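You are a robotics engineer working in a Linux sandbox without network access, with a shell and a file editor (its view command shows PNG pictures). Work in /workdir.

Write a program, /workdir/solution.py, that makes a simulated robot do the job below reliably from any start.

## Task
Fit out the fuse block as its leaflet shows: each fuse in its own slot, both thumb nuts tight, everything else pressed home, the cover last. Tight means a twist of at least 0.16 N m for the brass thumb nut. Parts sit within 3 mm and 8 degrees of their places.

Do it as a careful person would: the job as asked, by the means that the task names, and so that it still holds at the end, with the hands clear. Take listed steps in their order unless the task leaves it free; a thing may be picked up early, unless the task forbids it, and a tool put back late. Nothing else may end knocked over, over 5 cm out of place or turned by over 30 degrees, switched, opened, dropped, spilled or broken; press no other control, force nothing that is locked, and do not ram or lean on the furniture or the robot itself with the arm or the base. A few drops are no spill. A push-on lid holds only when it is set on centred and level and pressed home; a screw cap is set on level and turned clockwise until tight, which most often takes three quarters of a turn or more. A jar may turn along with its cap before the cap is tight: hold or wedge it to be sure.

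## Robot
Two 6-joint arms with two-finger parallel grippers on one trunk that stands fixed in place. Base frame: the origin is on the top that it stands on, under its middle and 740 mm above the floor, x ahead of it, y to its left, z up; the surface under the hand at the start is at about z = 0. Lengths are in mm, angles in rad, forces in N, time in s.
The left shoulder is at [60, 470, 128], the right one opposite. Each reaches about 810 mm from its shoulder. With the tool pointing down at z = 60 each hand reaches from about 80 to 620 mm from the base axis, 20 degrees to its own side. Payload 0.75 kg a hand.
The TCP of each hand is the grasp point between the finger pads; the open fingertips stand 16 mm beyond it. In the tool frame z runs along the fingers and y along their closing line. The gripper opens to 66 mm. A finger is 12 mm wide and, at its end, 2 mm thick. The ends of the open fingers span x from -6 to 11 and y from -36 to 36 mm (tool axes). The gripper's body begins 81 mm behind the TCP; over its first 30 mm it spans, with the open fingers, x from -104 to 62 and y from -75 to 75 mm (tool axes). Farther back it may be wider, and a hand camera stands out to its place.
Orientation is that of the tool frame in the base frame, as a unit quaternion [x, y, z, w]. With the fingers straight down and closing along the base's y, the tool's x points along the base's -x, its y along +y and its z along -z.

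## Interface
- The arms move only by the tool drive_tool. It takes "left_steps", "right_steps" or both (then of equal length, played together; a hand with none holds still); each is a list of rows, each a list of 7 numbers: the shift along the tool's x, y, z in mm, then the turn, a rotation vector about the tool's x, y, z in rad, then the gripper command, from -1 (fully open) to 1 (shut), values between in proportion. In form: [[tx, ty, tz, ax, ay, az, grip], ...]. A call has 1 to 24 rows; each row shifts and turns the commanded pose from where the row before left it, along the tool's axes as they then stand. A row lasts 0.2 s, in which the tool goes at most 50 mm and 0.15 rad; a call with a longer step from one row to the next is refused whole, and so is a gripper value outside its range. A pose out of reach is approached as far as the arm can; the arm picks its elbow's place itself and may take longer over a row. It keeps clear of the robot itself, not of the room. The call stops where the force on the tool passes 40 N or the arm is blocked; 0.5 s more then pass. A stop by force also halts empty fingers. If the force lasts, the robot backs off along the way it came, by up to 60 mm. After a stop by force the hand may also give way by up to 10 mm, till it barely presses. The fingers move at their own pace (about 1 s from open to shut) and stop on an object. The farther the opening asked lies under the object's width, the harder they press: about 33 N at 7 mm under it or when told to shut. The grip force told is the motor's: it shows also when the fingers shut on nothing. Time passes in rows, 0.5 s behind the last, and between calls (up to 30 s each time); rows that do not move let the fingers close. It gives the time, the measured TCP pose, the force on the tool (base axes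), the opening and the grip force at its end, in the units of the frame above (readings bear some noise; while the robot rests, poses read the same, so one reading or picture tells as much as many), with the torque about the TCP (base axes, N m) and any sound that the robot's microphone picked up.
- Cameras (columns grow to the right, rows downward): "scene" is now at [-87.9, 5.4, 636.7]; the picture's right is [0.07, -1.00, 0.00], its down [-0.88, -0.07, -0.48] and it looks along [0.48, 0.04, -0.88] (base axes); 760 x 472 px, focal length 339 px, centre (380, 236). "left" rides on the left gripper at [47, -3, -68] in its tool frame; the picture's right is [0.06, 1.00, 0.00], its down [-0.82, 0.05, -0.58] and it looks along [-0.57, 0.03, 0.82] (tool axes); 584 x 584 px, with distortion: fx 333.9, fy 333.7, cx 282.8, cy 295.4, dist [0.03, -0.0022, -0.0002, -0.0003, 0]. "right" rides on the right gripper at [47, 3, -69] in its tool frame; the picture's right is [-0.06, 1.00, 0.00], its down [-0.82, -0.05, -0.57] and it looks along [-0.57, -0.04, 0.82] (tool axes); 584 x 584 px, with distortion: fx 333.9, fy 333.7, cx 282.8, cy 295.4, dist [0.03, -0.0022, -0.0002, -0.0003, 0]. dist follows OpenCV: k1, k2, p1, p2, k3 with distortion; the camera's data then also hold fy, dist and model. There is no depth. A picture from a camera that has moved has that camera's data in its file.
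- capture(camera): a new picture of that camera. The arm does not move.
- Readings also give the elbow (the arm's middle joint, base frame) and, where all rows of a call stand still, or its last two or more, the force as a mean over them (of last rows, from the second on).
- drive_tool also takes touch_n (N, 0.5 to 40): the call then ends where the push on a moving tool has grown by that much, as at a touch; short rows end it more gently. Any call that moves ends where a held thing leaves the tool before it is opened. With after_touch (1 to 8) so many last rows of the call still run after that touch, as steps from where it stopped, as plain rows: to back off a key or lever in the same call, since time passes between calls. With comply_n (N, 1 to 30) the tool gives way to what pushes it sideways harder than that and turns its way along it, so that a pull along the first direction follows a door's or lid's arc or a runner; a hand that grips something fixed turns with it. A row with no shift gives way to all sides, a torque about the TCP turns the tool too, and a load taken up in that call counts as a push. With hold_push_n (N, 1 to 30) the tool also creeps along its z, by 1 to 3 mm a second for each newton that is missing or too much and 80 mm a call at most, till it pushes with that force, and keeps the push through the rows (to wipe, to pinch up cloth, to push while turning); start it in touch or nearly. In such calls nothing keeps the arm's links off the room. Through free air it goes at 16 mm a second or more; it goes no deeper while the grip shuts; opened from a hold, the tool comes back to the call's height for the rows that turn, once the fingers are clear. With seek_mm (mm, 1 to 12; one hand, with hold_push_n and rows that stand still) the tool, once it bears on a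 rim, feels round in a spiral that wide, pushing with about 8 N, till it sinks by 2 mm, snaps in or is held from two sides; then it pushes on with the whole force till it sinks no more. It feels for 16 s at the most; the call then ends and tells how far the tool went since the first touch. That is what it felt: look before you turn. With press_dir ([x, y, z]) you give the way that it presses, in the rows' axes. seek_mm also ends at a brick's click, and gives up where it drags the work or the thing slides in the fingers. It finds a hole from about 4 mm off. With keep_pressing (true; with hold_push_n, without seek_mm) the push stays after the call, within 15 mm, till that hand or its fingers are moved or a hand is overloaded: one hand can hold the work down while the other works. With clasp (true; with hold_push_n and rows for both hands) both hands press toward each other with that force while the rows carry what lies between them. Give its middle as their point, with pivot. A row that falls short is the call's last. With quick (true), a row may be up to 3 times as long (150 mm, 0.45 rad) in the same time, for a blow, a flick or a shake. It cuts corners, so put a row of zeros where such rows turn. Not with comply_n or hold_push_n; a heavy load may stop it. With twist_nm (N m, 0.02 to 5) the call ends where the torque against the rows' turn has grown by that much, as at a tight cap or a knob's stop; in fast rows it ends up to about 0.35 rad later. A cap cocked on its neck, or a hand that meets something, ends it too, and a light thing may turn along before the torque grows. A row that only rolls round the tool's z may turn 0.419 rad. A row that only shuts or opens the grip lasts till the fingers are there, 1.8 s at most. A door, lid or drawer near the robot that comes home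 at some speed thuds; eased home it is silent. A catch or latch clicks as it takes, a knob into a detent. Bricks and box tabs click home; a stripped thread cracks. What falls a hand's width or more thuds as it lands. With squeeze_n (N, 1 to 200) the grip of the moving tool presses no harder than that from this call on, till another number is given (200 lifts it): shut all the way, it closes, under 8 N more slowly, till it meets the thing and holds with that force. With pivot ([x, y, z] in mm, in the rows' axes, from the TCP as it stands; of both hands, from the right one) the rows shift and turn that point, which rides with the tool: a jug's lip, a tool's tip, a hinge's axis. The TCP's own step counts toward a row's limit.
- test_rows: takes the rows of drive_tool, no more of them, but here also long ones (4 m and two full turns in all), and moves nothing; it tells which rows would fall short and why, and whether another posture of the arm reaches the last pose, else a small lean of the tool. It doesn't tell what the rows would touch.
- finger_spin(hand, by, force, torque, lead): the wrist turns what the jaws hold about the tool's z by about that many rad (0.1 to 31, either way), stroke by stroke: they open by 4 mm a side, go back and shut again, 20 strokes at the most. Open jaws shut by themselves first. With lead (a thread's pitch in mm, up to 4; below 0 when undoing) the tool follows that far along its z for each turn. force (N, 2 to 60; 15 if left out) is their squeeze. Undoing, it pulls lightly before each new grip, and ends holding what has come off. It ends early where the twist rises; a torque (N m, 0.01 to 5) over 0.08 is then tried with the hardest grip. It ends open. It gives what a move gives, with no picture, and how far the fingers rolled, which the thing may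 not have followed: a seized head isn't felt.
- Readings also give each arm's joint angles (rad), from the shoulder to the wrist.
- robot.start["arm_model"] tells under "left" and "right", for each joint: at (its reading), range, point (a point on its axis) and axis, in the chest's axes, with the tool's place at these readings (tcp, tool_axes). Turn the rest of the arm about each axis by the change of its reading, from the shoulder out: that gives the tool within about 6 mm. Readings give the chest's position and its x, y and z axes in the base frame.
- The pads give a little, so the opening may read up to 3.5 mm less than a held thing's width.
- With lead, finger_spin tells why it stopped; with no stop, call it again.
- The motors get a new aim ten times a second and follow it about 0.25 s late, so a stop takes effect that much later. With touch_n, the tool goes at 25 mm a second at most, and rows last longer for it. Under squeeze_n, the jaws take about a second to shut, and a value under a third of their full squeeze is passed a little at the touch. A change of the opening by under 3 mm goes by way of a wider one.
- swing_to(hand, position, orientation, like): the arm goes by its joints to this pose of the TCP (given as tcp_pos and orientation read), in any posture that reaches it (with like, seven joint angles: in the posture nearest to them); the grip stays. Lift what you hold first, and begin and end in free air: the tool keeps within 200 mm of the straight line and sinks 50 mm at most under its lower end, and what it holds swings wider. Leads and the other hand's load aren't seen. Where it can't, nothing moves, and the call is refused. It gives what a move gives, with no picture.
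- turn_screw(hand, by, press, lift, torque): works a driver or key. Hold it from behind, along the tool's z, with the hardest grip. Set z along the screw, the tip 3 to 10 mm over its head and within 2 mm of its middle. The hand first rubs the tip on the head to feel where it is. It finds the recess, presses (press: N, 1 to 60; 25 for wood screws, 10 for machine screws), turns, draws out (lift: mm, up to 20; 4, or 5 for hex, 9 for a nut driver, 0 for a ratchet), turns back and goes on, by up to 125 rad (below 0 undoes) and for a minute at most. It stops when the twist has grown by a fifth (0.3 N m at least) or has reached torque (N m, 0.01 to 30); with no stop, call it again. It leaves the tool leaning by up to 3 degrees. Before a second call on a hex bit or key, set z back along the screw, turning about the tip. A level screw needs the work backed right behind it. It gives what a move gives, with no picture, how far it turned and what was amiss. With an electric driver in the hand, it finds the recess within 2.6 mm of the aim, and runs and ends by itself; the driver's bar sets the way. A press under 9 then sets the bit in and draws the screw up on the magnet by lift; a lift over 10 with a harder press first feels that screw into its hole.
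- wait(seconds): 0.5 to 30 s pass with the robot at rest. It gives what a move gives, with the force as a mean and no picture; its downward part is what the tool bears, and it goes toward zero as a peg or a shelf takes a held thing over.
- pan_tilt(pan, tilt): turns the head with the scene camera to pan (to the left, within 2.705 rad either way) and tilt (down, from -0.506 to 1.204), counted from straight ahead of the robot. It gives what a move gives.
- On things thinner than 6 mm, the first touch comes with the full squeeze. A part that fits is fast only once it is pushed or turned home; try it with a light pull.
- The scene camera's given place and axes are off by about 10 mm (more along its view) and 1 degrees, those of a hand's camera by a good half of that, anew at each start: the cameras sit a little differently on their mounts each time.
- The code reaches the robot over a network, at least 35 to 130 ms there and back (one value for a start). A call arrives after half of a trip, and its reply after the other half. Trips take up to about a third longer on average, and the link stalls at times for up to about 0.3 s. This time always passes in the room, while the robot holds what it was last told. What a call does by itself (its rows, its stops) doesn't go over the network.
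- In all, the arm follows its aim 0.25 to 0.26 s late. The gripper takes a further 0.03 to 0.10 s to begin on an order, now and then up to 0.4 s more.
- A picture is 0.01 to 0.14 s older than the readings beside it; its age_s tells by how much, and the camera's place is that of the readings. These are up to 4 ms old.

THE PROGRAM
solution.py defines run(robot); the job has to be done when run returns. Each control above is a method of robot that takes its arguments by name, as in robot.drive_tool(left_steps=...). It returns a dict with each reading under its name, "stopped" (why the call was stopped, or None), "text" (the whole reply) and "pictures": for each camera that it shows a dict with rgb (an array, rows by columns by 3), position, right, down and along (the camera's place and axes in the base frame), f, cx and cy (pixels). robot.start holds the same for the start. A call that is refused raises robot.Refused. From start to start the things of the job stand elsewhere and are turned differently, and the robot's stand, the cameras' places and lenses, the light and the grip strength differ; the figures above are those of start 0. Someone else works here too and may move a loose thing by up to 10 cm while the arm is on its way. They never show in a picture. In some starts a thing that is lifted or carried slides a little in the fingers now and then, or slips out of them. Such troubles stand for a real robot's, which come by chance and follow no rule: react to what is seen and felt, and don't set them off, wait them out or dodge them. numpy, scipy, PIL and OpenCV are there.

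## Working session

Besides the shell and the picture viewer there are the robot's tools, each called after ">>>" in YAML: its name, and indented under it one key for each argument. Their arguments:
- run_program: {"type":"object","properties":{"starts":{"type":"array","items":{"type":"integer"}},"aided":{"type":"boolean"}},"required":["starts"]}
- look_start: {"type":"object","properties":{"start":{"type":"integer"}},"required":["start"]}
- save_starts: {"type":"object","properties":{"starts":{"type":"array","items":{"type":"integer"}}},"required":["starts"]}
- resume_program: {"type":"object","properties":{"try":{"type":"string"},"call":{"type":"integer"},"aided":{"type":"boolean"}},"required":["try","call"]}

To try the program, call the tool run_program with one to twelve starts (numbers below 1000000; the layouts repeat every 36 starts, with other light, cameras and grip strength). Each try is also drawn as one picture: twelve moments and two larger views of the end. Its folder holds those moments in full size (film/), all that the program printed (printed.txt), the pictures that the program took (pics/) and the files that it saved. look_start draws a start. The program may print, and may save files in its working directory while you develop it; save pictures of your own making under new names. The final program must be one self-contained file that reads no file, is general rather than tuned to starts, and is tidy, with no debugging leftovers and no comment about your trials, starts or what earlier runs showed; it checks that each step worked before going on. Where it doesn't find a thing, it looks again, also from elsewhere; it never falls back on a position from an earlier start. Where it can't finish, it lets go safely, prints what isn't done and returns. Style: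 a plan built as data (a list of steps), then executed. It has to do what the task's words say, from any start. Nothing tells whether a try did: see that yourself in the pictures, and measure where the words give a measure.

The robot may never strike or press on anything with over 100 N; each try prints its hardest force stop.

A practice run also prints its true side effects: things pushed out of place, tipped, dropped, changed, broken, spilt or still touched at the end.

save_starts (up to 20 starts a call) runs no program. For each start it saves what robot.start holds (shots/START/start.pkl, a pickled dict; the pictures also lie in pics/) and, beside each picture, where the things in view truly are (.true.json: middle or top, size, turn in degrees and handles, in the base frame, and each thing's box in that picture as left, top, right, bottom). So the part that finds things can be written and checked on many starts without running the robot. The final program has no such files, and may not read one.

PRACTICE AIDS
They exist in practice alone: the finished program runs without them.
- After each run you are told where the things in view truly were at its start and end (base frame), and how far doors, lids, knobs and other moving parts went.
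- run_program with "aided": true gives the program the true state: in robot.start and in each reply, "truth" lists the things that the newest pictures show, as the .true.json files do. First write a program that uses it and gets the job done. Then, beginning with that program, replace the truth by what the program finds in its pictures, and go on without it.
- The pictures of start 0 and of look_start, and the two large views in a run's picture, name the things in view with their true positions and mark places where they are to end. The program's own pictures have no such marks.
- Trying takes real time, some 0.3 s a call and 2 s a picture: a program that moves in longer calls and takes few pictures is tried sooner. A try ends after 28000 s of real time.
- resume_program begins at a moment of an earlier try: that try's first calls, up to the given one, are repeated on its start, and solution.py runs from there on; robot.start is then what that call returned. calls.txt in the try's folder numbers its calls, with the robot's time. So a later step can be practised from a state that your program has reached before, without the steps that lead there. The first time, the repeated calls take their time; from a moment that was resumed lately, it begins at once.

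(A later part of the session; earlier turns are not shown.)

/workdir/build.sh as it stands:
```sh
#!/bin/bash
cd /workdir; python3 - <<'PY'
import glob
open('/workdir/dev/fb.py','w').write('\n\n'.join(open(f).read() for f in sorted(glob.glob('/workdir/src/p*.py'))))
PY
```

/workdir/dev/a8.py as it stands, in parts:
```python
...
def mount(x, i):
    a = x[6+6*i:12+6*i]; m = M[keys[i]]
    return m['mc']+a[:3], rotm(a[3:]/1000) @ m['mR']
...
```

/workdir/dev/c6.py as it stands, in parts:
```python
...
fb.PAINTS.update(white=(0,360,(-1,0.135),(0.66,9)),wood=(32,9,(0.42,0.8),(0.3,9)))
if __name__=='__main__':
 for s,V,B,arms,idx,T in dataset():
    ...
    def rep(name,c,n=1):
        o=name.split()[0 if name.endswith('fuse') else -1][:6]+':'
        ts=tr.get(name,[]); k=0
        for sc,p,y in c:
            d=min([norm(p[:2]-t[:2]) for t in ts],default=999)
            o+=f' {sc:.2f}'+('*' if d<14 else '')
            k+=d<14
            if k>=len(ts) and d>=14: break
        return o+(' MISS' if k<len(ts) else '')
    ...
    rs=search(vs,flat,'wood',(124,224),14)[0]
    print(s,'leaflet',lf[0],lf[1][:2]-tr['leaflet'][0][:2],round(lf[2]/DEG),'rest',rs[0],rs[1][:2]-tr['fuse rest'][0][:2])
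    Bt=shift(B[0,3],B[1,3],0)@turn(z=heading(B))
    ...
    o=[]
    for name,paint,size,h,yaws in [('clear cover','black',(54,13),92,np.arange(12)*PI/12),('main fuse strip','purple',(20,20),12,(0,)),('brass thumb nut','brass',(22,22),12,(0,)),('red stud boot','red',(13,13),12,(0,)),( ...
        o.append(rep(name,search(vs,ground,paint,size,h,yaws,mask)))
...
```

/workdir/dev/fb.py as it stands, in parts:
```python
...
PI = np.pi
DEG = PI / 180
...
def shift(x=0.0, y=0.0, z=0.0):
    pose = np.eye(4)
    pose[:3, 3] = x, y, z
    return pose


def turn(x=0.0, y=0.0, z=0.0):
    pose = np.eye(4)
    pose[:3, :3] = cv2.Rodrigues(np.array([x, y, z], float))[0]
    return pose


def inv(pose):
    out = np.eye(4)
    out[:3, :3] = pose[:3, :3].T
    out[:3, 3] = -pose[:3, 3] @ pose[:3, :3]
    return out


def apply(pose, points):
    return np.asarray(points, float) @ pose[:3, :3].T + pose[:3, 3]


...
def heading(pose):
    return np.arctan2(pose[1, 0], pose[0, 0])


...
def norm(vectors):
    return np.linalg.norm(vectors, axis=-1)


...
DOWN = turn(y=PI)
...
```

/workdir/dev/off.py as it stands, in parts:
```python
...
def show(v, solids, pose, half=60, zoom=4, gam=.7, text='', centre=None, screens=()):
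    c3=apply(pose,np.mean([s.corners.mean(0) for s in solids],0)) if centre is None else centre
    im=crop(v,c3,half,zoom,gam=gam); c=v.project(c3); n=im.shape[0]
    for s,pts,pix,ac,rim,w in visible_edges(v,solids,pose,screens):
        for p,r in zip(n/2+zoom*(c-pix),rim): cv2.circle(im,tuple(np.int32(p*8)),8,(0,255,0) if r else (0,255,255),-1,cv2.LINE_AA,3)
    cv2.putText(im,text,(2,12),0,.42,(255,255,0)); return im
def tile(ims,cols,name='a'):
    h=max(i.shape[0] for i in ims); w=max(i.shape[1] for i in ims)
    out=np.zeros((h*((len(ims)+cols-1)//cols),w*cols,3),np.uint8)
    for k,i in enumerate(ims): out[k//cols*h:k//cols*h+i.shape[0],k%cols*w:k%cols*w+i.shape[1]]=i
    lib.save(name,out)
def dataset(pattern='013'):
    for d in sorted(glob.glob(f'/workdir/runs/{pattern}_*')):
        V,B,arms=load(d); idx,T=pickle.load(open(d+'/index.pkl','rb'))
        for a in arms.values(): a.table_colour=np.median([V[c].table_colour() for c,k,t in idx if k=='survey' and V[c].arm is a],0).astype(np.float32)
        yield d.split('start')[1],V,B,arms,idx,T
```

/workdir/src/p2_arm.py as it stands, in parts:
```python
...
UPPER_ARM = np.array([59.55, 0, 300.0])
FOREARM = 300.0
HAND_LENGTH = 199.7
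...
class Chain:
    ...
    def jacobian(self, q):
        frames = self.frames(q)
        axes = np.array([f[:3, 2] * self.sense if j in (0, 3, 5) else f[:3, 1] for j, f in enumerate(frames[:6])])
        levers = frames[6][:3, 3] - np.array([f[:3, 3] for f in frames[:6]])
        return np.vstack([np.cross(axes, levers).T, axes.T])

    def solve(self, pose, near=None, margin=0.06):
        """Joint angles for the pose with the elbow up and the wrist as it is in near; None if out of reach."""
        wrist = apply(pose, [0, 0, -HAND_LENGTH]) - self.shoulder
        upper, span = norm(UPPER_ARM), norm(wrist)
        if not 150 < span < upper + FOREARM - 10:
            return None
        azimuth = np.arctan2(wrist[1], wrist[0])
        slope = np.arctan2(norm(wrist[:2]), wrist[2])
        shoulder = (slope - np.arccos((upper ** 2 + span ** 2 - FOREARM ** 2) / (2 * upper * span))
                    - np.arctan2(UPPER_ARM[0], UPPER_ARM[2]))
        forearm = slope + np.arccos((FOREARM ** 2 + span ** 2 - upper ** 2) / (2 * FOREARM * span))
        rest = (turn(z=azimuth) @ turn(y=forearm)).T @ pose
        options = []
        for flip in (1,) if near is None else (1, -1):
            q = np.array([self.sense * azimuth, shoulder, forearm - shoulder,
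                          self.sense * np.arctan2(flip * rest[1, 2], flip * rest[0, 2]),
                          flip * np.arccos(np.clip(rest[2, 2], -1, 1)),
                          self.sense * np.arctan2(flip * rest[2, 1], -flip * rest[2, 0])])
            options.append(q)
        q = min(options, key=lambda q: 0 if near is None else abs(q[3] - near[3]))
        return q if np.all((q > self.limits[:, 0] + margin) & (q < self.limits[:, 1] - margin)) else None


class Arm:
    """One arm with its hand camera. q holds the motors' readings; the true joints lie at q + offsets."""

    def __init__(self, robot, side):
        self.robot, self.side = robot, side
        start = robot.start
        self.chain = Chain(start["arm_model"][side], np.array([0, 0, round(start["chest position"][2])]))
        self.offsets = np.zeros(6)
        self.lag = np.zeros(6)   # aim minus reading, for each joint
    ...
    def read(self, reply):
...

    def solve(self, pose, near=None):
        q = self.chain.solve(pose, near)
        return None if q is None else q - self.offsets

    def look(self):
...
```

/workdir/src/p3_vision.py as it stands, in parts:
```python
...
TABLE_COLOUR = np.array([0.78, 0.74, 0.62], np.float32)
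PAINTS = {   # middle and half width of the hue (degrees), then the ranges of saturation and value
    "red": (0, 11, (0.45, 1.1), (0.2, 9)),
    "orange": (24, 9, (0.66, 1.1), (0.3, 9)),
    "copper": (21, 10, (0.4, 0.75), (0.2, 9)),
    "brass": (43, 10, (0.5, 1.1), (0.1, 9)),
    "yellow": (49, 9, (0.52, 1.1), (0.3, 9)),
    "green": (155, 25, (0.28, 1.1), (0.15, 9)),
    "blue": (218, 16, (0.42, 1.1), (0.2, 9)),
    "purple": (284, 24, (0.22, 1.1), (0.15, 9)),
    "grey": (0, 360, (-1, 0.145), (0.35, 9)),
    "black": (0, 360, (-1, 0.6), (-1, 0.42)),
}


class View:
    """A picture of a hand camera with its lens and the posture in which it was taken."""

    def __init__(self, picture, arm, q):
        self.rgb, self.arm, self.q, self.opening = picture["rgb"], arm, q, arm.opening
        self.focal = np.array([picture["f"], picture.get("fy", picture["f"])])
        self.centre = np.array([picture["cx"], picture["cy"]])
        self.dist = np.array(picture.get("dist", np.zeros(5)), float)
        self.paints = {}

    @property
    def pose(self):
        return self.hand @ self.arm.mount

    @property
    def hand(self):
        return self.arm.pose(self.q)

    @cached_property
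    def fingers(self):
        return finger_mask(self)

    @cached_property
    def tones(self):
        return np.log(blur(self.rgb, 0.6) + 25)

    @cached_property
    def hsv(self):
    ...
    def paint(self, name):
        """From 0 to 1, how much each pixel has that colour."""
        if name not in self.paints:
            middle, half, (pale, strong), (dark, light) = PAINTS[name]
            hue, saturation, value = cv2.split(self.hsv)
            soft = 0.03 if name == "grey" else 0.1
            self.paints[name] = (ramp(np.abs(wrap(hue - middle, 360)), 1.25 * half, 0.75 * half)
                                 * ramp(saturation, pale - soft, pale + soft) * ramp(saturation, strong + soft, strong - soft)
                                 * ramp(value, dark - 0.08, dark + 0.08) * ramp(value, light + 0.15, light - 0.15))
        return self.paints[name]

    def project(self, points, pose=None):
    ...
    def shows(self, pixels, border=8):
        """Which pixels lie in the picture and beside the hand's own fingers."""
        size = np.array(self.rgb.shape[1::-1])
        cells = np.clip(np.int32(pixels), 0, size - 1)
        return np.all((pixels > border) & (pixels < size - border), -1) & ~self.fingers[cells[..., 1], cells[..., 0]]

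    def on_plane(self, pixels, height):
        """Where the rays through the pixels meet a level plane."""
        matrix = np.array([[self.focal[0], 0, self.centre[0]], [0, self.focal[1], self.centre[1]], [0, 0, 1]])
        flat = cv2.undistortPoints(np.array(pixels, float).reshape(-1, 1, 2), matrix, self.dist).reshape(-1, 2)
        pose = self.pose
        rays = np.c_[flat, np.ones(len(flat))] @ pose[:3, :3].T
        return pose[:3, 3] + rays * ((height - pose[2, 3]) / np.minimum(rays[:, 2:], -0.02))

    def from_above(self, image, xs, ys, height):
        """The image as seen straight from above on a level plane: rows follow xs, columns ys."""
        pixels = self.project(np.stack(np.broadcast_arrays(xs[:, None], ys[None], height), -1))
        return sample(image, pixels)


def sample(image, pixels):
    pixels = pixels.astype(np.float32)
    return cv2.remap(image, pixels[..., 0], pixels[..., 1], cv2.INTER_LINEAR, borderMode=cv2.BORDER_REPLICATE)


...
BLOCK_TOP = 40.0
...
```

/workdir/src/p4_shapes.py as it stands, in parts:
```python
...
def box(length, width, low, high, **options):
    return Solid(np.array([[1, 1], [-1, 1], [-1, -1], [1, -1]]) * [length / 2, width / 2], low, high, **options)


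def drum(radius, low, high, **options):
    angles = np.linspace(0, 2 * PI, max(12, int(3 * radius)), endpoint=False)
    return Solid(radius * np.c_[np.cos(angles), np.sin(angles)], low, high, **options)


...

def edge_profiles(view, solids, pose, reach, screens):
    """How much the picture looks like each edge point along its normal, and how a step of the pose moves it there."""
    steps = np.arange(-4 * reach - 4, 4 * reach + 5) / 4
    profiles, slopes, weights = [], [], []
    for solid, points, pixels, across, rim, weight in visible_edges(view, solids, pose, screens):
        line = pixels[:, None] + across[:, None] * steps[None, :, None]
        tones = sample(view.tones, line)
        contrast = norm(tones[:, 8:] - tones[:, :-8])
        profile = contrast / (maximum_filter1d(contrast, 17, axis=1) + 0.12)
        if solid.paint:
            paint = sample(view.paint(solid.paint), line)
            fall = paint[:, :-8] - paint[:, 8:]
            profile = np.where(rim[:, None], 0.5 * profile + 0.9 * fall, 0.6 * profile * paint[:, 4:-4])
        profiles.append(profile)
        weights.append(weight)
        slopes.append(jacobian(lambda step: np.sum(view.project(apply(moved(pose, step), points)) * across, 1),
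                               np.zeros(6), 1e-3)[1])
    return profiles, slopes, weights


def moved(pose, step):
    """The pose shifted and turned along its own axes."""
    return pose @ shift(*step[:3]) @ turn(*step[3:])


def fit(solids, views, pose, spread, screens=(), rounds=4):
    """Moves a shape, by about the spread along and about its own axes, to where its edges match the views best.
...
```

View /workdir/view/a.png

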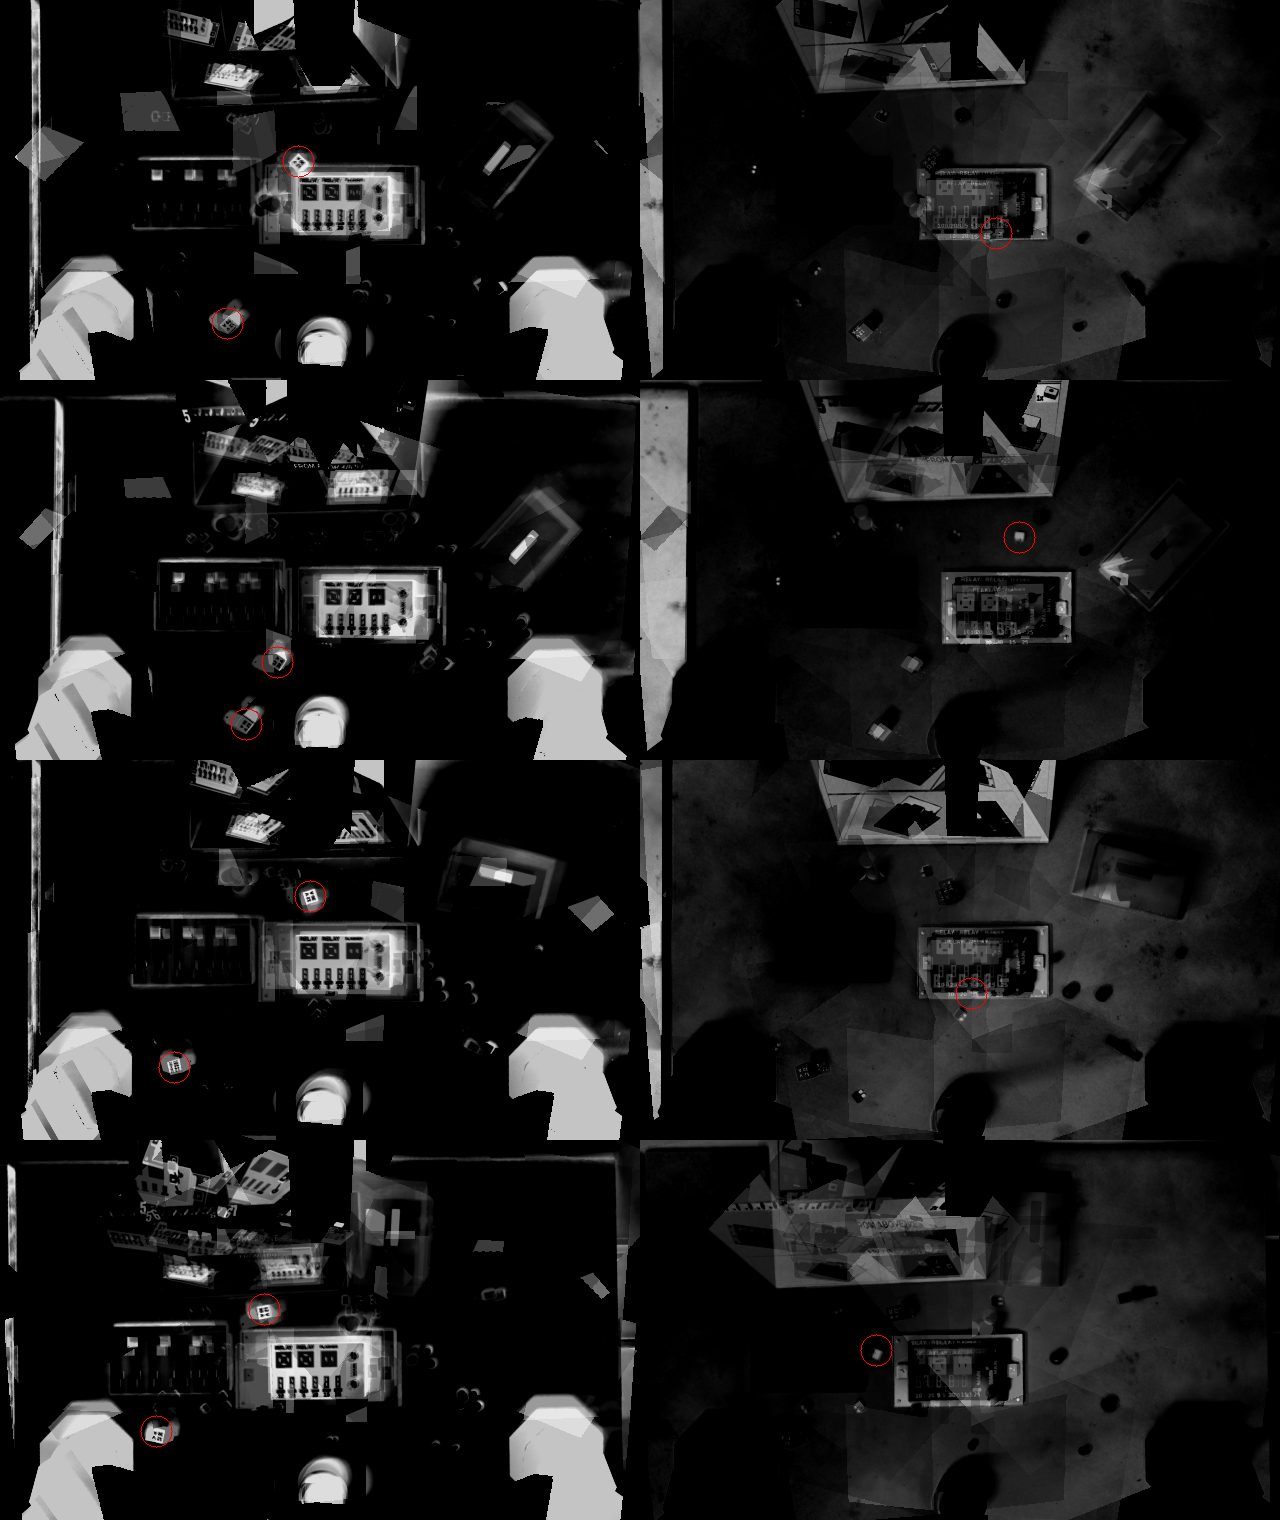

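```bash
cd /workdir; python3 - <<'E'
import re
s=open('src/p4_shapes.py').read()
s=s.replace('''def edge_profiles(view, solids, pose, reach, screens):''','''def edge_profiles(view, solids, pose, frame, reach, screens):''')
s=s.replace('''        slopes.append(jacobian(lambda step: np.sum(view.project(apply(moved(pose, step), points)) * across, 1),
                               np.zeros(6), 1e-3)[1])
''','''        levers = apply(pose, points) - frame[:3, 3]
        pull = np.sum((view.project(levers + frame[:3, 3] + 0.01 * frame[:3, :3].T[:, None]) - pixels) * across, -1).T * 100
        slopes.append(np.c_[pull, np.cross(levers @ frame[:3, :3], pull)])
''')
a=s.index('def moved(pose, step):')
s=s[:a]+'''def fit(solids, views, pose, spread, axes=np.eye(4), screens=(), rounds=4):
    """Moves a shape, by about the spread along and about the axes, to where its edges match the views best.

    Gives the pose and the match, which is near 1 for clear edges and near 0.3 or less for none.
    """
    random = np.random.default_rng(0)
    spread, middle = np.array(spread, float), solids[0].corners.mean(0)
    size = max(norm(solid.corners - middle).max() for solid in solids)
    total, width, match = np.zeros(6), spread, 0.0
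    for _ in range(rounds):
        frame = axes.copy()
        frame[:3, 3] = apply(pose, middle)
        scale = max(view.focal[0] / norm(view.pose[:3, 3] - frame[:3, 3]) for view in views)
        reach = int(np.clip(2 * scale * (width[:3].max() + size * width[3:].max()), 3, 40))
        parts = [edge_profiles(view, solids, pose, frame, reach, screens) for view in views]
        if not any(part[0] for part in parts):
            return pose, 0.0
        profiles, slopes, weights = (np.concatenate(sum((part[k] for part in parts), [])) for k in range(3))
        profiles = np.pad(profiles, ((0, 0), (1, 2)))
        rows = np.arange(len(profiles))[:, None]
        best, span = np.zeros(6), width
        for _ in range(6):
            steps = best + np.vstack([np.zeros(6), random.normal(size=(120, 6))]) * span
            matches = weights @ profiles[rows, np.int32(np.clip(4 * (slopes @ steps.T + reach) + 1.5, 0, 8 * reach + 2))]
            matches /= weights.sum() + 10
            order = np.argsort(0.004 * np.sum(((total + steps) / np.maximum(spread, 1e-9)) ** 2, 1) - matches)
            best, match = steps[order[0]], matches[order[0]]
            span = 0.3 * span + 0.6 * steps[order[:12]].std(0)
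        pose = frame @ shift(*best[:3]) @ turn(*best[3:]) @ inv(frame) @ pose
        total, width = total + best, 0.4 * width
    return pose, match
'''
open('src/p4_shapes.py','w').write(s)
s=open('src/p3_vision.py').read()
s=s.replace('''    @property
    def pose(self):
        return self.hand @ self.arm.mount

    @property
    def hand(self):
        return self.arm.pose(self.q)
''','''    @property
    def hand(self):
        return self.arm.pose(self.q)

    @property
    def pose(self):
        if self.placed_with is not self.arm.mount:   # each calibration brings a new mount
            self.placed_with, self.place = self.arm.mount, self.hand @ self.arm.mount
        return self.place
''')
s=s.replace("        self.paints = {}\n","        self.paints, self.place, self.placed_with = {}, None, None\n")
a=s.index('    def on_plane(self'); b=s.index('    def from_above(')
s=s[:a]+s[b:]
a=s.index('PAINTS = {'); b=s.index('class View')
s=s[:a]+'''PAINTS = {   # middle and half width of the hue (degrees), then the ranges of saturation and value
    "red": (0, 11, (0.42, 2), (0.2, 9)),
    "orange": (23, 9, (0.55, 2), (0.3, 9)),
    "copper": (21, 10, (0.4, 0.75), (0.2, 9)),
    "wood": (32, 9, (0.42, 0.8), (0.3, 9)),
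    "brass": (41, 12, (0.5, 2), (0.1, 9)),
    "yellow": (49, 9, (0.45, 2), (0.45, 9)),
    "green": (155, 25, (0.28, 2), (0.15, 9)),
    "blue": (218, 16, (0.42, 2), (0.2, 9)),
    "purple": (284, 24, (0.22, 2), (0.15, 9)),
    "white": (0, 360, (-1, 0.15), (0.6, 9)),
    "grey": (0, 360, (-1, 0.145), (0.35, 9)),
    "black": (0, 360, (-1, 0.6), (-1, 0.42)),
}


'''+s[b:]
s=s.replace('''        """From 0 to 1, how much each pixel has that colour."""
        if name not in self.paints:
''','''        """From 0 to 1, how much each pixel has that colour, or one of several."""
        if " " in name:
            return np.max([self.paint(one) for one in name.split()], 0)
        if name not in self.paints:
''')
s=s.replace('soft = 0.03 if name == "grey" else 0.1','soft = 0.03 if strong < 0.2 else 0.1')
open('src/p3_vision.py','w').write(s)
E
cat > src/p5_room.py <<'E'
# ---------------------------------------------------------------- keeping clear; a thing is an array of its corners

STUD_XS, STUD_Y, STUD_TOP = (28.1, -28.1), -73.0, 28.5
REST_SIZE, LEAFLET_WIDTH = (124, 224, 14), 420


def cuboid(length, width, height, at):
    return apply(at, list(product((-length / 2, length / 2), (-width / 2, width / 2), (0, height))))


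def column(radius, height, at):
    return apply(at, [[radius * np.cos(a), radius * np.sin(a), height] for a in np.arange(12) * PI / 6])


def robot_things():
    things = [column(50, 50, shift()), column(33, 400, shift()), column(31, 400, shift(-15))]
    for y in (-470, 470):
        things += [column(103, 20, shift(60, y)), column(80, 150, shift(60, y)), cuboid(200, 140, 60, shift(-70, y))]
    return things


def block_things(block):
    foot = block @ shift(z=-BLOCK_TOP)
    things = [cuboid(*size, foot) for size in ((142, 258, 8), (118, 198, 14), (28, 240, 17), (108, 190, BLOCK_TOP))]
    return things + [column(3, STUD_TOP, block @ shift(x, STUD_Y)) for x in STUD_XS]


def leaflet_things(foot):
    """The leaflet, which leans back from its foot, as a flight of steps."""
    return [cuboid(200 - 0.7 * height, LEAFLET_WIDTH + 10, height + 22, foot @ shift(100 + 0.35 * height))
            for height in range(0, 265, 22)]


class Relief:
    """The height of the things over each point of the table, each thing widened by a margin."""

    CORNER = np.array([-200, -850])

    def __init__(self, things, margin=0):
        self.heights = np.zeros((1050, 1700), np.int16)
        for corners in sorted(things, key=lambda corners: corners[:, 2].max()):
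            outline = cv2.convexHull(np.int32((corners[:, :2] - self.CORNER)[:, ::-1] * 16))
            top = round(corners[:, 2].max())
            cv2.fillConvexPoly(self.heights, outline, top, shift=4)
            if margin:
                cv2.polylines(self.heights, [outline], True, top, 2 * margin, shift=4)

    def __call__(self, points):
        cells = np.clip(np.int32(points[..., :2] - self.CORNER + 0.5), 0, np.array(self.heights.shape) - 1)
        return self.heights[cells[..., 0], cells[..., 1]]

    def hides(self, points, eye):
        """Which points cannot be seen from the eye."""
        rays = (eye - points) / np.maximum(eye[2] - points[..., 2:], 1)
        return np.any([self(points + rise * rays) > points[..., 2] + rise for rise in (8, 16, 26, 45, 80, 120)], 0)


def lattice(low, high, pitch):
    """Points on the surface of a box."""
    axes = [np.linspace(a, b, int(np.ceil((b - a) / pitch)) + 1) for a, b in zip(low, high)]
    points = np.array(list(product(*axes)))
    return points[np.any((points == low) | (points == high), 1)]


def finger_points():
    """Points on the finger that lies toward the tool's +y, when the jaws are shut."""
    return np.array([[x, y, TIP[2] - depth] for depth in np.r_[0:20:4, 20:101:8]
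                     for x in np.linspace(max(-2 - 0.24 * depth, -22), min(8.3 + 0.28 * depth, 26), 3)
                     for y in (0, min(2 + 0.28 * depth + 0.002 * depth ** 2, 28))])


TIP = np.array([3.2, 0, 17])   # the middle of the fingers' ends, in the tool frame
FINGER = finger_points()
PALM = np.vstack([lattice([-25, -75, -115], [25, 75, -81], 17), lattice([34, -15, -95], [62, 15, -58], 15),
                  lattice([-104, -26, -160], [-25, 26, -111], 18), lattice([-40, -45, -215], [40, 45, -115], 25)])


def hand_points(opening):
    finger = FINGER + [0, opening / 2, 0]
    return np.vstack([finger, finger * [1, -1, 1], PALM])


class Room:
    """The things that a hand has to keep clear of."""

    MARGINS = (1, 4, 10, 22)

    def __init__(self, things):
        self.ground = Relief(things)
        self.widened = [Relief(things, margin) for margin in self.MARGINS]

    def margin(self, pose, points):
        """The widest margin that points in the tool frame keep; those near the fingertips may stand on things."""
        placed = apply(pose, points)
        heed = np.clip((TIP[2] - points[:, 2]) / 100, 0, 1)
        kept = 0
        for margin, relief in zip(self.MARGINS, self.widened):
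            if np.any(placed[:, 2] + 0.3 < relief(placed) + heed * (margin + 3)):
                break
            kept = margin
        return kept

    def route(self, arm, goal, points):
        """The postures that lead the points to the goal with the least close passing."""
        def risk(path):
            total = 0.0
            for start, end in zip([arm.q, *path], path):
                span = np.abs(end - start) @ [500, 500, 400, 150, 200, 100]
                shares = np.linspace(0, 1, int(span / 15) + 2)[1:]
                for share in shares:
                    placed = apply(arm.pose(start + share * (end - start)), points)
                    near, wide = (np.min(placed[:, 2] - relief(placed)) for relief in self.widened[1::2])
                    total += span / len(shares) * (1 + 30 * (wide < 25) + 1000 * (near < 4))
            return total

        return min(([raised(arm, arm.q, height), raised(arm, goal, height), goal] if height else [goal]
                    for height in (0, 110, 160, 210, 270)), key=risk)


def raised(arm, q, height):
    """The posture lifted to at least that height, and drawn in where it would be out of reach."""
    pose = arm.pose(q)
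    inward = (arm.chain.shoulder - pose[:3, 3]) * [1, 1, 0]
    for pull in range(0, 200, 15):
        lifted = arm.solve(shift(*inward / norm(inward) * pull) @ shift(z=max(0, height - pose[2, 3])) @ pose)
        if lifted is not None:
            return lifted
    return q


def pointing(point, yaw=0.0, lean=0.0, toward=None):
    """A tool pose with the camera looking along the yaw, and the wrist leant toward a bearing (or along the yaw)."""
    toward = yaw if toward is None else toward
    return shift(*point) @ turn(z=toward) @ turn(y=lean) @ turn(z=yaw - toward) @ DOWN
E
cat > src/p6_parts.py <<'E'
# ---------------------------------------------------------------- the parts; each has its origin at its foot, z up as fitted

UPRIGHT, ON_SIDE, ON_END, ON_HEAD = np.eye(4), turn(x=PI / 2), turn(y=PI / 2), turn(x=PI)
ROUND = 12   # the number of turns about z that stand for all turns


@dataclass(eq=False)
class Kind:
    name: str
    shape: list           # its solids, the body first
    paint: str            # the colour by which it is searched for
    patch: tuple          # length, width and height of that colour as it lies
    turns: int            # how many turns about z leave it the same
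    lies: tuple           # the ways in which it can rest, the usual one first
    widths: tuple         # of the body, for fingers that close along x and along y (0: not so)
    pinch: tuple          # how high the fingers take it, and how far their ends reach beyond that
    entry: float          # how high over its seat it meets the studs or the slots
    push: float           # the force that takes it home, in N
    leans: tuple = (0, 15, 30)   # of the hand that fits it, in degrees

    @cached_property
    def corners(self):
        return np.vstack([solid.corners for solid in self.shape])

    @cached_property
    def middle(self):
        return self.shape[0].corners.mean(0)

    def laid(self, point, attitude):
        """The pose in that attitude that rests on the height of the point, with the body over it."""
        middle = apply(attitude, self.middle)
        return shift(*point - np.r_[middle[:2], apply(attitude, self.corners)[:, 2].min()]) @ attitude

    def things(self, pose):
        return [apply(pose, solid.corners) for solid in self.shape]


def blades(length, height, places, paint):
    return [box(length, 0.8, 0, height, paint=paint, at=place) for place in places]


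def fuse(colour):
    shape = [box(19, 6, 8, 20, paint=colour)] + blades(5.2, 8, [shift(-4.63), shift(4.63)], None)
    return Kind(f"{colour} fuse", shape, colour, (13, 13, 5), 2, (ON_SIDE, ON_HEAD, UPRIGHT, ON_END), (19, 6),
                (15.5, 3.5), 7, 20, leans=(45,))


STRIP = Kind("main fuse strip", [box(24, 18, 0, 14, paint="purple"), box(76, 16, 0, 1.6, paint="copper"),
                                 *(drum(4, 1.6, 1.7, at=shift(x)) for x in STUD_XS)],
             "purple", (20, 20, 12), 2, (UPRIGHT, ON_HEAD, ON_SIDE), (0, 18), (8, 4.5), 26, 8)
NUT = Kind("thumb nut", [drum(11.8, 4, 13, paint="brass"), drum(3.2, 13, 13.1)],
           "brass", (22, 22, 12), ROUND, (UPRIGHT, ON_HEAD, ON_SIDE), (23, 0), (8.5, 4.5), 24.5, 6)
BOOT = Kind("stud boot", [drum(7.5, 0, 15, taper=0.83, paint="red")],
            "red", (13, 13, 12), ROUND, (UPRIGHT, ON_SIDE, ON_HEAD), (15, 0), (8.5, 4.5), 10.5, 14)
RELAY = Kind("relay", [box(28, 28, 11.5, 36.5, paint="black grey")],
             "black grey", (28, 28, 34), 4, (UPRIGHT, ON_SIDE, ON_HEAD), (28, 0), (26, 7), 10.5, 30)
FLASHER = Kind("flasher", [drum(14.7, 11.5, 45)], "grey", (27, 27, 45), ROUND, (UPRIGHT, ON_SIDE, ON_HEAD), (29, 0),
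               (29, 8), 10.5, 30, leans=(0,))
COVER = Kind("cover", [box(54.5, 12.8, 70.5, 95, paint="black"), box(197, 117, 0, 70.5)],
             "black", (54, 13, 92), 2, (UPRIGHT,), (54.5, 13), (83, 9), 26, 25, leans=(0, 15, 30, 45))
FUSES = [fuse(colour) for colour in ("red", "yellow", "orange", "green", "blue", "white")]
FLASHER_BLADES = blades(6.3, 11.5, [shift(y=-6), shift(y=6)], "brass")
E
cat > src/p7_search.py <<'E'
# ---------------------------------------------------------------- finding things in pictures

def patch_filter(length, width, yaw, pitch):
    """Weights that give a patch's mean less that of a band round it. A patch as long as wide is round."""
    half = int((np.hypot(length, width) / 2 + 12) / pitch) + 1
    x, y = np.mgrid[-half:half + 1, -half:half + 1] * pitch
    along, across = np.cos(yaw) * x + np.sin(yaw) * y, np.cos(yaw) * y - np.sin(yaw) * x
    outside = (np.hypot(x, y) - length / 2 if length == width
               else np.maximum(np.abs(along) - length / 2, np.abs(across) - width / 2))
    patch, band = outside <= 0, (outside > 4) & (outside <= 12)
    return np.float32(patch / patch.sum() - band / band.sum())


class Chart:
    """Several views laid over a stretch of the ground."""

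    PITCH = 2

    def __init__(self, views, ground, low, high):
        grid = np.mgrid[low[0]:high[0]:self.PITCH, low[1]:high[1]:self.PITCH]
        self.points = np.dstack([*grid, ground(np.dstack(grid))]).astype(np.float32)
        self.views, lifted = views, self.points + [0, 0, 12]
        self.open = [(norm(lifted - view.pose[:3, 3]) < 2.4 * view.pose[2, 3]) & ~ground.hides(lifted, view.pose[:3, 3])
                     for view in views]

    def peaks(self, paint, patch, allowed, yaws=(0,), count=6):
        """The places, best first, where the views agree on a patch of the paint: (score, pose on the ground)."""
        painted, seen = 0, 0.3
        for view, in_sight in zip(self.views, self.open):
            pixels = view.project(self.points + [0, 0, patch[2]])
            in_sight = in_sight & view.shows(pixels)
            painted, seen = painted + sample(view.paint(paint), pixels) * in_sight, seen + in_sight
        scores = np.array([cv2.filter2D(np.float32(painted / seen), -1, patch_filter(*patch[:2], yaw, self.PITCH))
                           for yaw in yaws])
        best, found = scores.max(0) * allowed, []
        while len(found) < count and best.max() > 0.05:
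            cell = np.unravel_index(np.argmax(best), best.shape)
            found.append((best[cell], shift(*self.points[cell]) @ turn(z=yaws[np.argmax(scores[:, cell[0], cell[1]])])))
            best[norm(self.points[..., :2] - self.points[cell][:2]) < 0.6 * max(patch[:2]) + 10] = 0
        return found


def recognise(kind, views, point, ground, screens):
    """The pose near the point, and its match, in which a part of the kind fits the views best."""
    def best_of(lies, spread):
        rough = []
        for lie in lies:
            period = 2 * PI / (kind.turns if abs(lie[2, 2]) > 0.5 else 1)
            for yaw in np.arange(0, period - 0.01, PI / (12 if kind is COVER else 6)):
                start = kind.laid(np.r_[point[:2], ground(point)], turn(z=yaw) @ lie)
                rough.append(fit(kind.shape, views, start, spread, screens=screens, rounds=2))
        rough.sort(key=lambda result: -result[1])
        return max((fit(kind.shape, views, pose, spread * 0.4, screens=screens, rounds=3) for pose, _ in rough[:4]),
                   key=lambda result: result[1])

    level = np.array([4, 4, 1, 0, 0, 0.2 * (kind.turns != ROUND)])
    return best_of(kind.lies[:1], level), best_of(kind.lies, np.array([3, 3, 3, 0.25, 0.25, 0.2]))
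E
python3 - <<'E'
s=open('/workdir/src/p2_arm.py').read()
a=s.index('    def solve(self, pose, near=None, margin=0.06):'); b=s.index('class Arm:')
s=s[:a]+'''    def solve(self, pose):
        """Joint angles for the pose, with the elbow up and the wrist bent down; None if out of reach."""
        wrist = apply(pose, [0, 0, -HAND_LENGTH]) - self.shoulder
        upper, span = norm(UPPER_ARM), norm(wrist)
        if not 150 < span < upper + FOREARM - 10:
            return None
        azimuth = np.arctan2(wrist[1], wrist[0])
        slope = np.arctan2(norm(wrist[:2]), wrist[2])
        shoulder = (slope - np.arccos((upper ** 2 + span ** 2 - FOREARM ** 2) / (2 * upper * span))
                    - np.arctan2(UPPER_ARM[0], UPPER_ARM[2]))
        forearm = slope + np.arccos((FOREARM ** 2 + span ** 2 - upper ** 2) / (2 * FOREARM * span))
        rest = (turn(z=azimuth) @ turn(y=forearm)).T @ pose
        return np.array([self.sense * azimuth, shoulder, forearm - shoulder, self.sense * np.arctan2(rest[1, 2], rest[0, 2]),
                         np.arccos(np.clip(rest[2, 2], -1, 1)), self.sense * np.arctan2(rest[2, 1], -rest[2, 0])])


'''+s[b:]
s=s.replace('''    def solve(self, pose, near=None):
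        q = self.chain.solve(pose, near)
        return None if q is None else q - self.offsets
''','''    def solve(self, pose):
        """The readings at which the hand has the pose; None if it is out of reach or beyond a joint's range."""
        q = self.chain.solve(pose)
        return None if q is None or self.leeway(q - self.offsets) < 0.03 else q - self.offsets

    def leeway(self, q):
        """How far the posture is from the joints' limits and from a straight wrist."""
        return min(np.min(q - self.chain.limits[:, 0]), np.min(self.chain.limits[:, 1] - q), q[4] - 0.1)
''')
open('/workdir/src/p2_arm.py','w').write(s)
E
./build.sh; cd dev; cat > d1.py <<'E'
from off import *
import time, sys
KIND={'clear cover':COVER,'main fuse strip':STRIP,'brass thumb nut':NUT,'red stud boot':BOOT,'black relay':RELAY,'silver flasher can':FLASHER,**{k.name:k for k in FUSES}}
if __name__=='__main__':
 for s,V,B,arms,idx,T in dataset():
    t0=time.time()
    vs=[V[c] for c,k,t in idx if k=='survey']
    tr={}
    for t in T: tr.setdefault(t['name'],[]).append(np.array(t['centre']))
    def rep(name,c,n=1):
        o=name.split()[0 if name.endswith('fuse') else -1][:6]+':'
        ts=tr.get(name,[]); k=0
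        for sc,p in c:
            d=min([norm(p[:2,3]-t[:2]) for t in ts],default=999)
            o+=f' {sc:.2f}'+('*' if d<16 else '')
            k+=d<16
            if k>=len(ts) and d>=16: break
        return o+(' MISS' if k<len(ts) else '')
    B=shift(z=-2)@B
    th=robot_things()+block_things(B)
    ch=Chart(vs,Relief(th),(-60,-640),(700,640)); X=ch.points
    lf=ch.peaks('white',(12,LEAFLET_WIDTH,6),(X[...,0]>B[0,3]+90)&(X[...,0]<600),np.arange(-6,7,1.5)*DEG,2)
    rs=ch.peaks('wood',REST_SIZE,1,count=1)[0]
    print(s,'leaflet',np.round([l[0] for l in lf],2),lf[0][1][:2,3]-tr['leaflet'][0][:2],round(heading(lf[0][1])/DEG),'rest',round(rs[0],2),rs[1][:2,3]-tr['fuse rest'][0][:2])
    th+=leaflet_things(lf[0][1]@shift(-10))+[cuboid(*REST_SIZE,rs[1])]
    ch=Chart(vs,Relief(th),(-60,-640),(700,640))
    ok=(ch.points[...,2]<15)&(np.minimum(*[norm(ch.points[...,:2]-[60,y]) for y in (-470,470)])<700)
    print('  ',' | '.join(rep(n,ch.peaks(k.paint,k.patch,ok,np.arange(12)*PI/12 if k is COVER else (0,))) for n,k in KIND.items()),round(time.time()-t0))
E
python3 d1.py
```

```text
0 leaflet [0.28 0.12] [-94.  63.] -2 rest 0.6 [-6.  1.]
   cover: 0.64 0.59* 0.59 | strip: 0.83* | nut: 0.86* 0.74* 0.43 | boot: 0.83* 0.73* 0.33 | relay: 0.64 0.63* 0.61* 0.50 | can: 0.77* 0.50 | red: 0.89 0.81 0.66* | yellow: 0.82* 0.58 | orange: 0.82* 0.35 | green: 0.50* | blue: 0.81* | white: 0.80* 0.50 5
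13 leaflet [0.31 0.16] [-90.  -4.] 2 rest 0.67 [-4. -3.]
   cover: 0.72* 0.70 | strip: 0.60* | nut: 0.84* 0.70* 0.29 | boot: 0.73 0.69* 0.60* 0.05* | relay: 0.60* 0.57 0.49 0.42 0.40* 0.40 | can: 0.54 0.48 0.45* 0.45 | red: 0.88 0.84 0.75* | yellow: 0.45 0.45 0.42* 0.08 | orange: 0.79* 0.24 | green: 0.66* | blue: 0.84* | white: 0.53 0.48 0.45 0.43 0.42 0.39 MISS 5
14 leaflet [0.41 0.17] [-80.   3.] -2 rest 0.48 [ 8. -1.]
   cover: 0.75* 0.58 | strip: 0.73* | nut: 0.76* 0.61* 0.30 | boot: 0.59 0.57* 0.55* 0.08* | relay: 0.66 0.57* 0.55 0.50* 0.41 | can: 0.83* 0.42 | red: 0.74* 0.64 | yellow: 0.50 0.41* 0.38 | orange: 0.85* 0.23 | green: 0.88* | blue: 0.83* | white: 0.83* 0.31 5
17 leaflet [0.35 0.14] [-96.   1.] 0 rest 0.7 [-8.  5.]
   cover: 0.76* 0.65 | strip: 0.61* | nut: 0.67* 0.63* 0.44 | boot: 0.68* 0.64* 0.52 | relay: 0.78 0.68 0.63* 0.49* 0.47 | can: 0.76* 0.52 | red: 0.74* 0.73 | yellow: 0.80* 0.41 | orange: 0.38* 0.28 | green: 0.76* | blue: 0.68* | white: 0.73* 0.61 5
18 leaflet [0.43 0.19] [-91.  -3.] 2 rest 0.48 [-2. -1.]
   cover: 0.69* 0.53 | strip: 0.79* | nut: 0.81* 0.61* 0.19 | boot: 0.81* 0.57* 0.45 | relay: 0.78 0.60* 0.59* 0.49 | can: 0.86* 0.42 | red: 0.85 0.83 0.76* | yellow: 0.58 0.49 0.31* | orange: 0.31 0.29* 0.23 | green: 0.89* | blue: 0.83* | white: 0.87* 0.50 5
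21 leaflet [0.3  0.18] [-92.   0.] -3 rest 0.52 [ 2. -3.]
   cover: 0.74* 0.53 | strip: 0.69* | nut: 0.76* 0.74* 0.36 | boot: 0.74* 0.72* 0.70 | relay: 0.68 0.59* 0.57 0.53* 0.53 | can: 0.75* 0.43 | red: 0.88 0.83 0.76* | yellow: 0.74* 0.51 | orange: 0.82* 0.16 | green: 0.78* | blue: 0.78* | white: 0.78* 0.43 5
24 leaflet [0.28 0.13] [-88.  -5.] 2 rest 0.71 [0. 3.]
   cover: 0.80* 0.58 | strip: 0.79* | nut: 0.84* 0.82* 0.56 | boot: 0.81 0.77* 0.69* | relay: 0.66* 0.66 0.59* 0.55 | can: 0.68 0.59 0.55* 0.52 | red: 0.89 0.88 0.81* 0.05 | yellow: 0.88* 0.56 | orange: 0.37 0.36* 0.28 | green: 0.74* | blue: 0.71* | white: 0.82* 0.57 5
30 leaflet [0.47 0.2 ] [-88.  -1.] 0 rest 0.67 [2. 1.]
   cover: 0.75* 0.59 | strip: 0.73* | nut: 0.76* 0.72* 0.25 | boot: 0.85* 0.76 0.74* | relay: 0.63* 0.55* 0.54 | can: 0.56 0.52* 0.50 | red: 0.87 0.86 0.76* | yellow: 0.56 0.55 0.53* | orange: 0.74* 0.24 | green: 0.63* | blue: 0.75* | white: 0.62 0.60 0.50 0.39 0.38 0.38 MISS 5
34 leaflet [0.2  0.15] [-96.  -2.] 2 rest 0.62 [-8. -1.]
   cover: 0.72 0.68 0.56* 0.54 | strip: 0.82* | nut: 0.70* 0.63* 0.38 | boot: 0.82* 0.68* 0.35 | relay: 0.54* 0.54 0.53* 0.44 | can: 0.53* 0.47 | red: 0.87 0.84 0.42* | yellow: 0.68* 0.52 | orange: 0.80* 0.28 | green: 0.85* | blue: 0.49* | white: 0.55 0.53* 0.49 5
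7 leaflet [0.28 0.13] [-90.  -1.] -2 rest 0.77 [0. 1.]
   cover: 0.68* 0.67 | strip: 0.78* | nut: 0.76* 0.70* 0.32 | boot: 0.69* 0.68 0.62* | relay: 0.66 0.62* 0.52 0.44 0.43 0.41* | can: 0.77* 0.45 | red: 0.85 0.82 0.73* 0.05 | yellow: 0.57 0.55* 0.53 | orange: 0.77* 0.29 | green: 0.72* | blue: 0.55* | white: 0.58 0.57* 0.55 5
```

```bash
cd /workdir/dev; cat > d2.py <<'E'
from d1 import *
ims=[]
for s,V,B,arms,idx,T in dataset():
    B=shift(z=-2)@B   # this dataset's table lies at z=-2
    for a in arms.values(): a.chain.shoulder=a.chain.shoulder+[0,0,2]; a.mount=a.mount.copy()
    B=shift(z=4)@B
    ground=Relief(robot_things()+block_things(B)); screens=[box(108,190,-32,0,at=B)]
    line=''
    for t in T:
        if t['name'] not in KIND: continue
        odd=t['name'].endswith('fuse') and (abs(t['centre'][2]-3)>0.6 or t['tilt']!=90)
        if sys.argv[1]=='odd' and not odd: continue
        k=KIND[t['name']]; vs=[V[c] for c,kk,u in idx if kk=='close' and u==t]
        if len(vs)<2: continue
        t0=time.time()
        c=np.array(t['centre'][:2]); ch=Chart(vs,ground,c-100,c+100)
        pk=ch.peaks(k.paint,k.patch,ch.points[...,2]<15,np.arange(12)*PI/12 if k is COVER else (0,),5)
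        near=[(i,sc,p) for i,(sc,p) in enumerate(pk) if norm(p[:2,3]-c)<18]
        if not near: print(s,t['name'],'no peak'); p=shift(*c,0); i=sc=-1
        else: i,sc,p=near[0]
        (p1,m1),(p2,m2)=recognise(k,vs,p[:3,3],ground,screens)
        pose=p1 if m1>m2-0.03 else p2
        print(s,t['name'],i,'%.2f  level %.2f free %.2f'%(sc,m1,m2),'up',pose[:3,2],'low %.1f'%np.min([(q[2]-ground(q)) for q in apply(pose,k.corners)]),'%.1fs'%(time.time()-t0))
        if odd: ims+=[show(v,k.shape,pose,45,2.3,text=f'{s} {max(m1,m2):.2f}',screens=screens) for v in vs]
        for v in vs: v.paints.clear(); v.__dict__.pop('hsv',0); v.__dict__.pop('tones',0)
tile(ims,6)
E
python3 d2.py odd
```

```text
0 blue fuse 0 0.79  level 0.49 free 0.56 up [1.   0.04 0.07] low -0.0 0.8s
13 white fuse 4 0.27  level 0.32 free 0.46 up [-0.02  0.21 -0.98] low -24.7 0.7s
14 yellow fuse 0 0.37  level 0.33 free 0.51 up [-0.07  0.05  1.  ] low -7.8 0.7s
17 blue fuse 0 0.80  level 0.39 free 0.55 up [0.18 0.2  0.96] low -0.6 0.7s
21 red fuse 0 0.82  level 0.40 free 0.57 up [-0.75 -0.61  0.25] low 0.8 0.7s
21 green fuse 0 0.82  level 0.43 free 0.47 up [ 0.63 -0.74  0.24] low -3.1 0.8s
24 red fuse 0 0.83  level 0.68 free 0.66 up [-1.    0.08  0.  ] low -1.7 0.8s
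30 white fuse 2 0.43  level 0.35 free 0.46 up [-0.03 -1.    0.08] low -6.3 0.7s
34 yellow fuse 0 0.75  level 0.40 free 0.52 up [ 0.05  0.99 -0.13] low 1.2 0.7s
7 orange fuse 0 0.85  level 0.69 free 0.70 up [-0.34  0.94  0.  ] low 1.3 0.8s
7 yellow fuse 0 0.44  level 0.29 free 0.58 up [ 0.09 -0.04 -1.  ] low 1.4 0.7s
```

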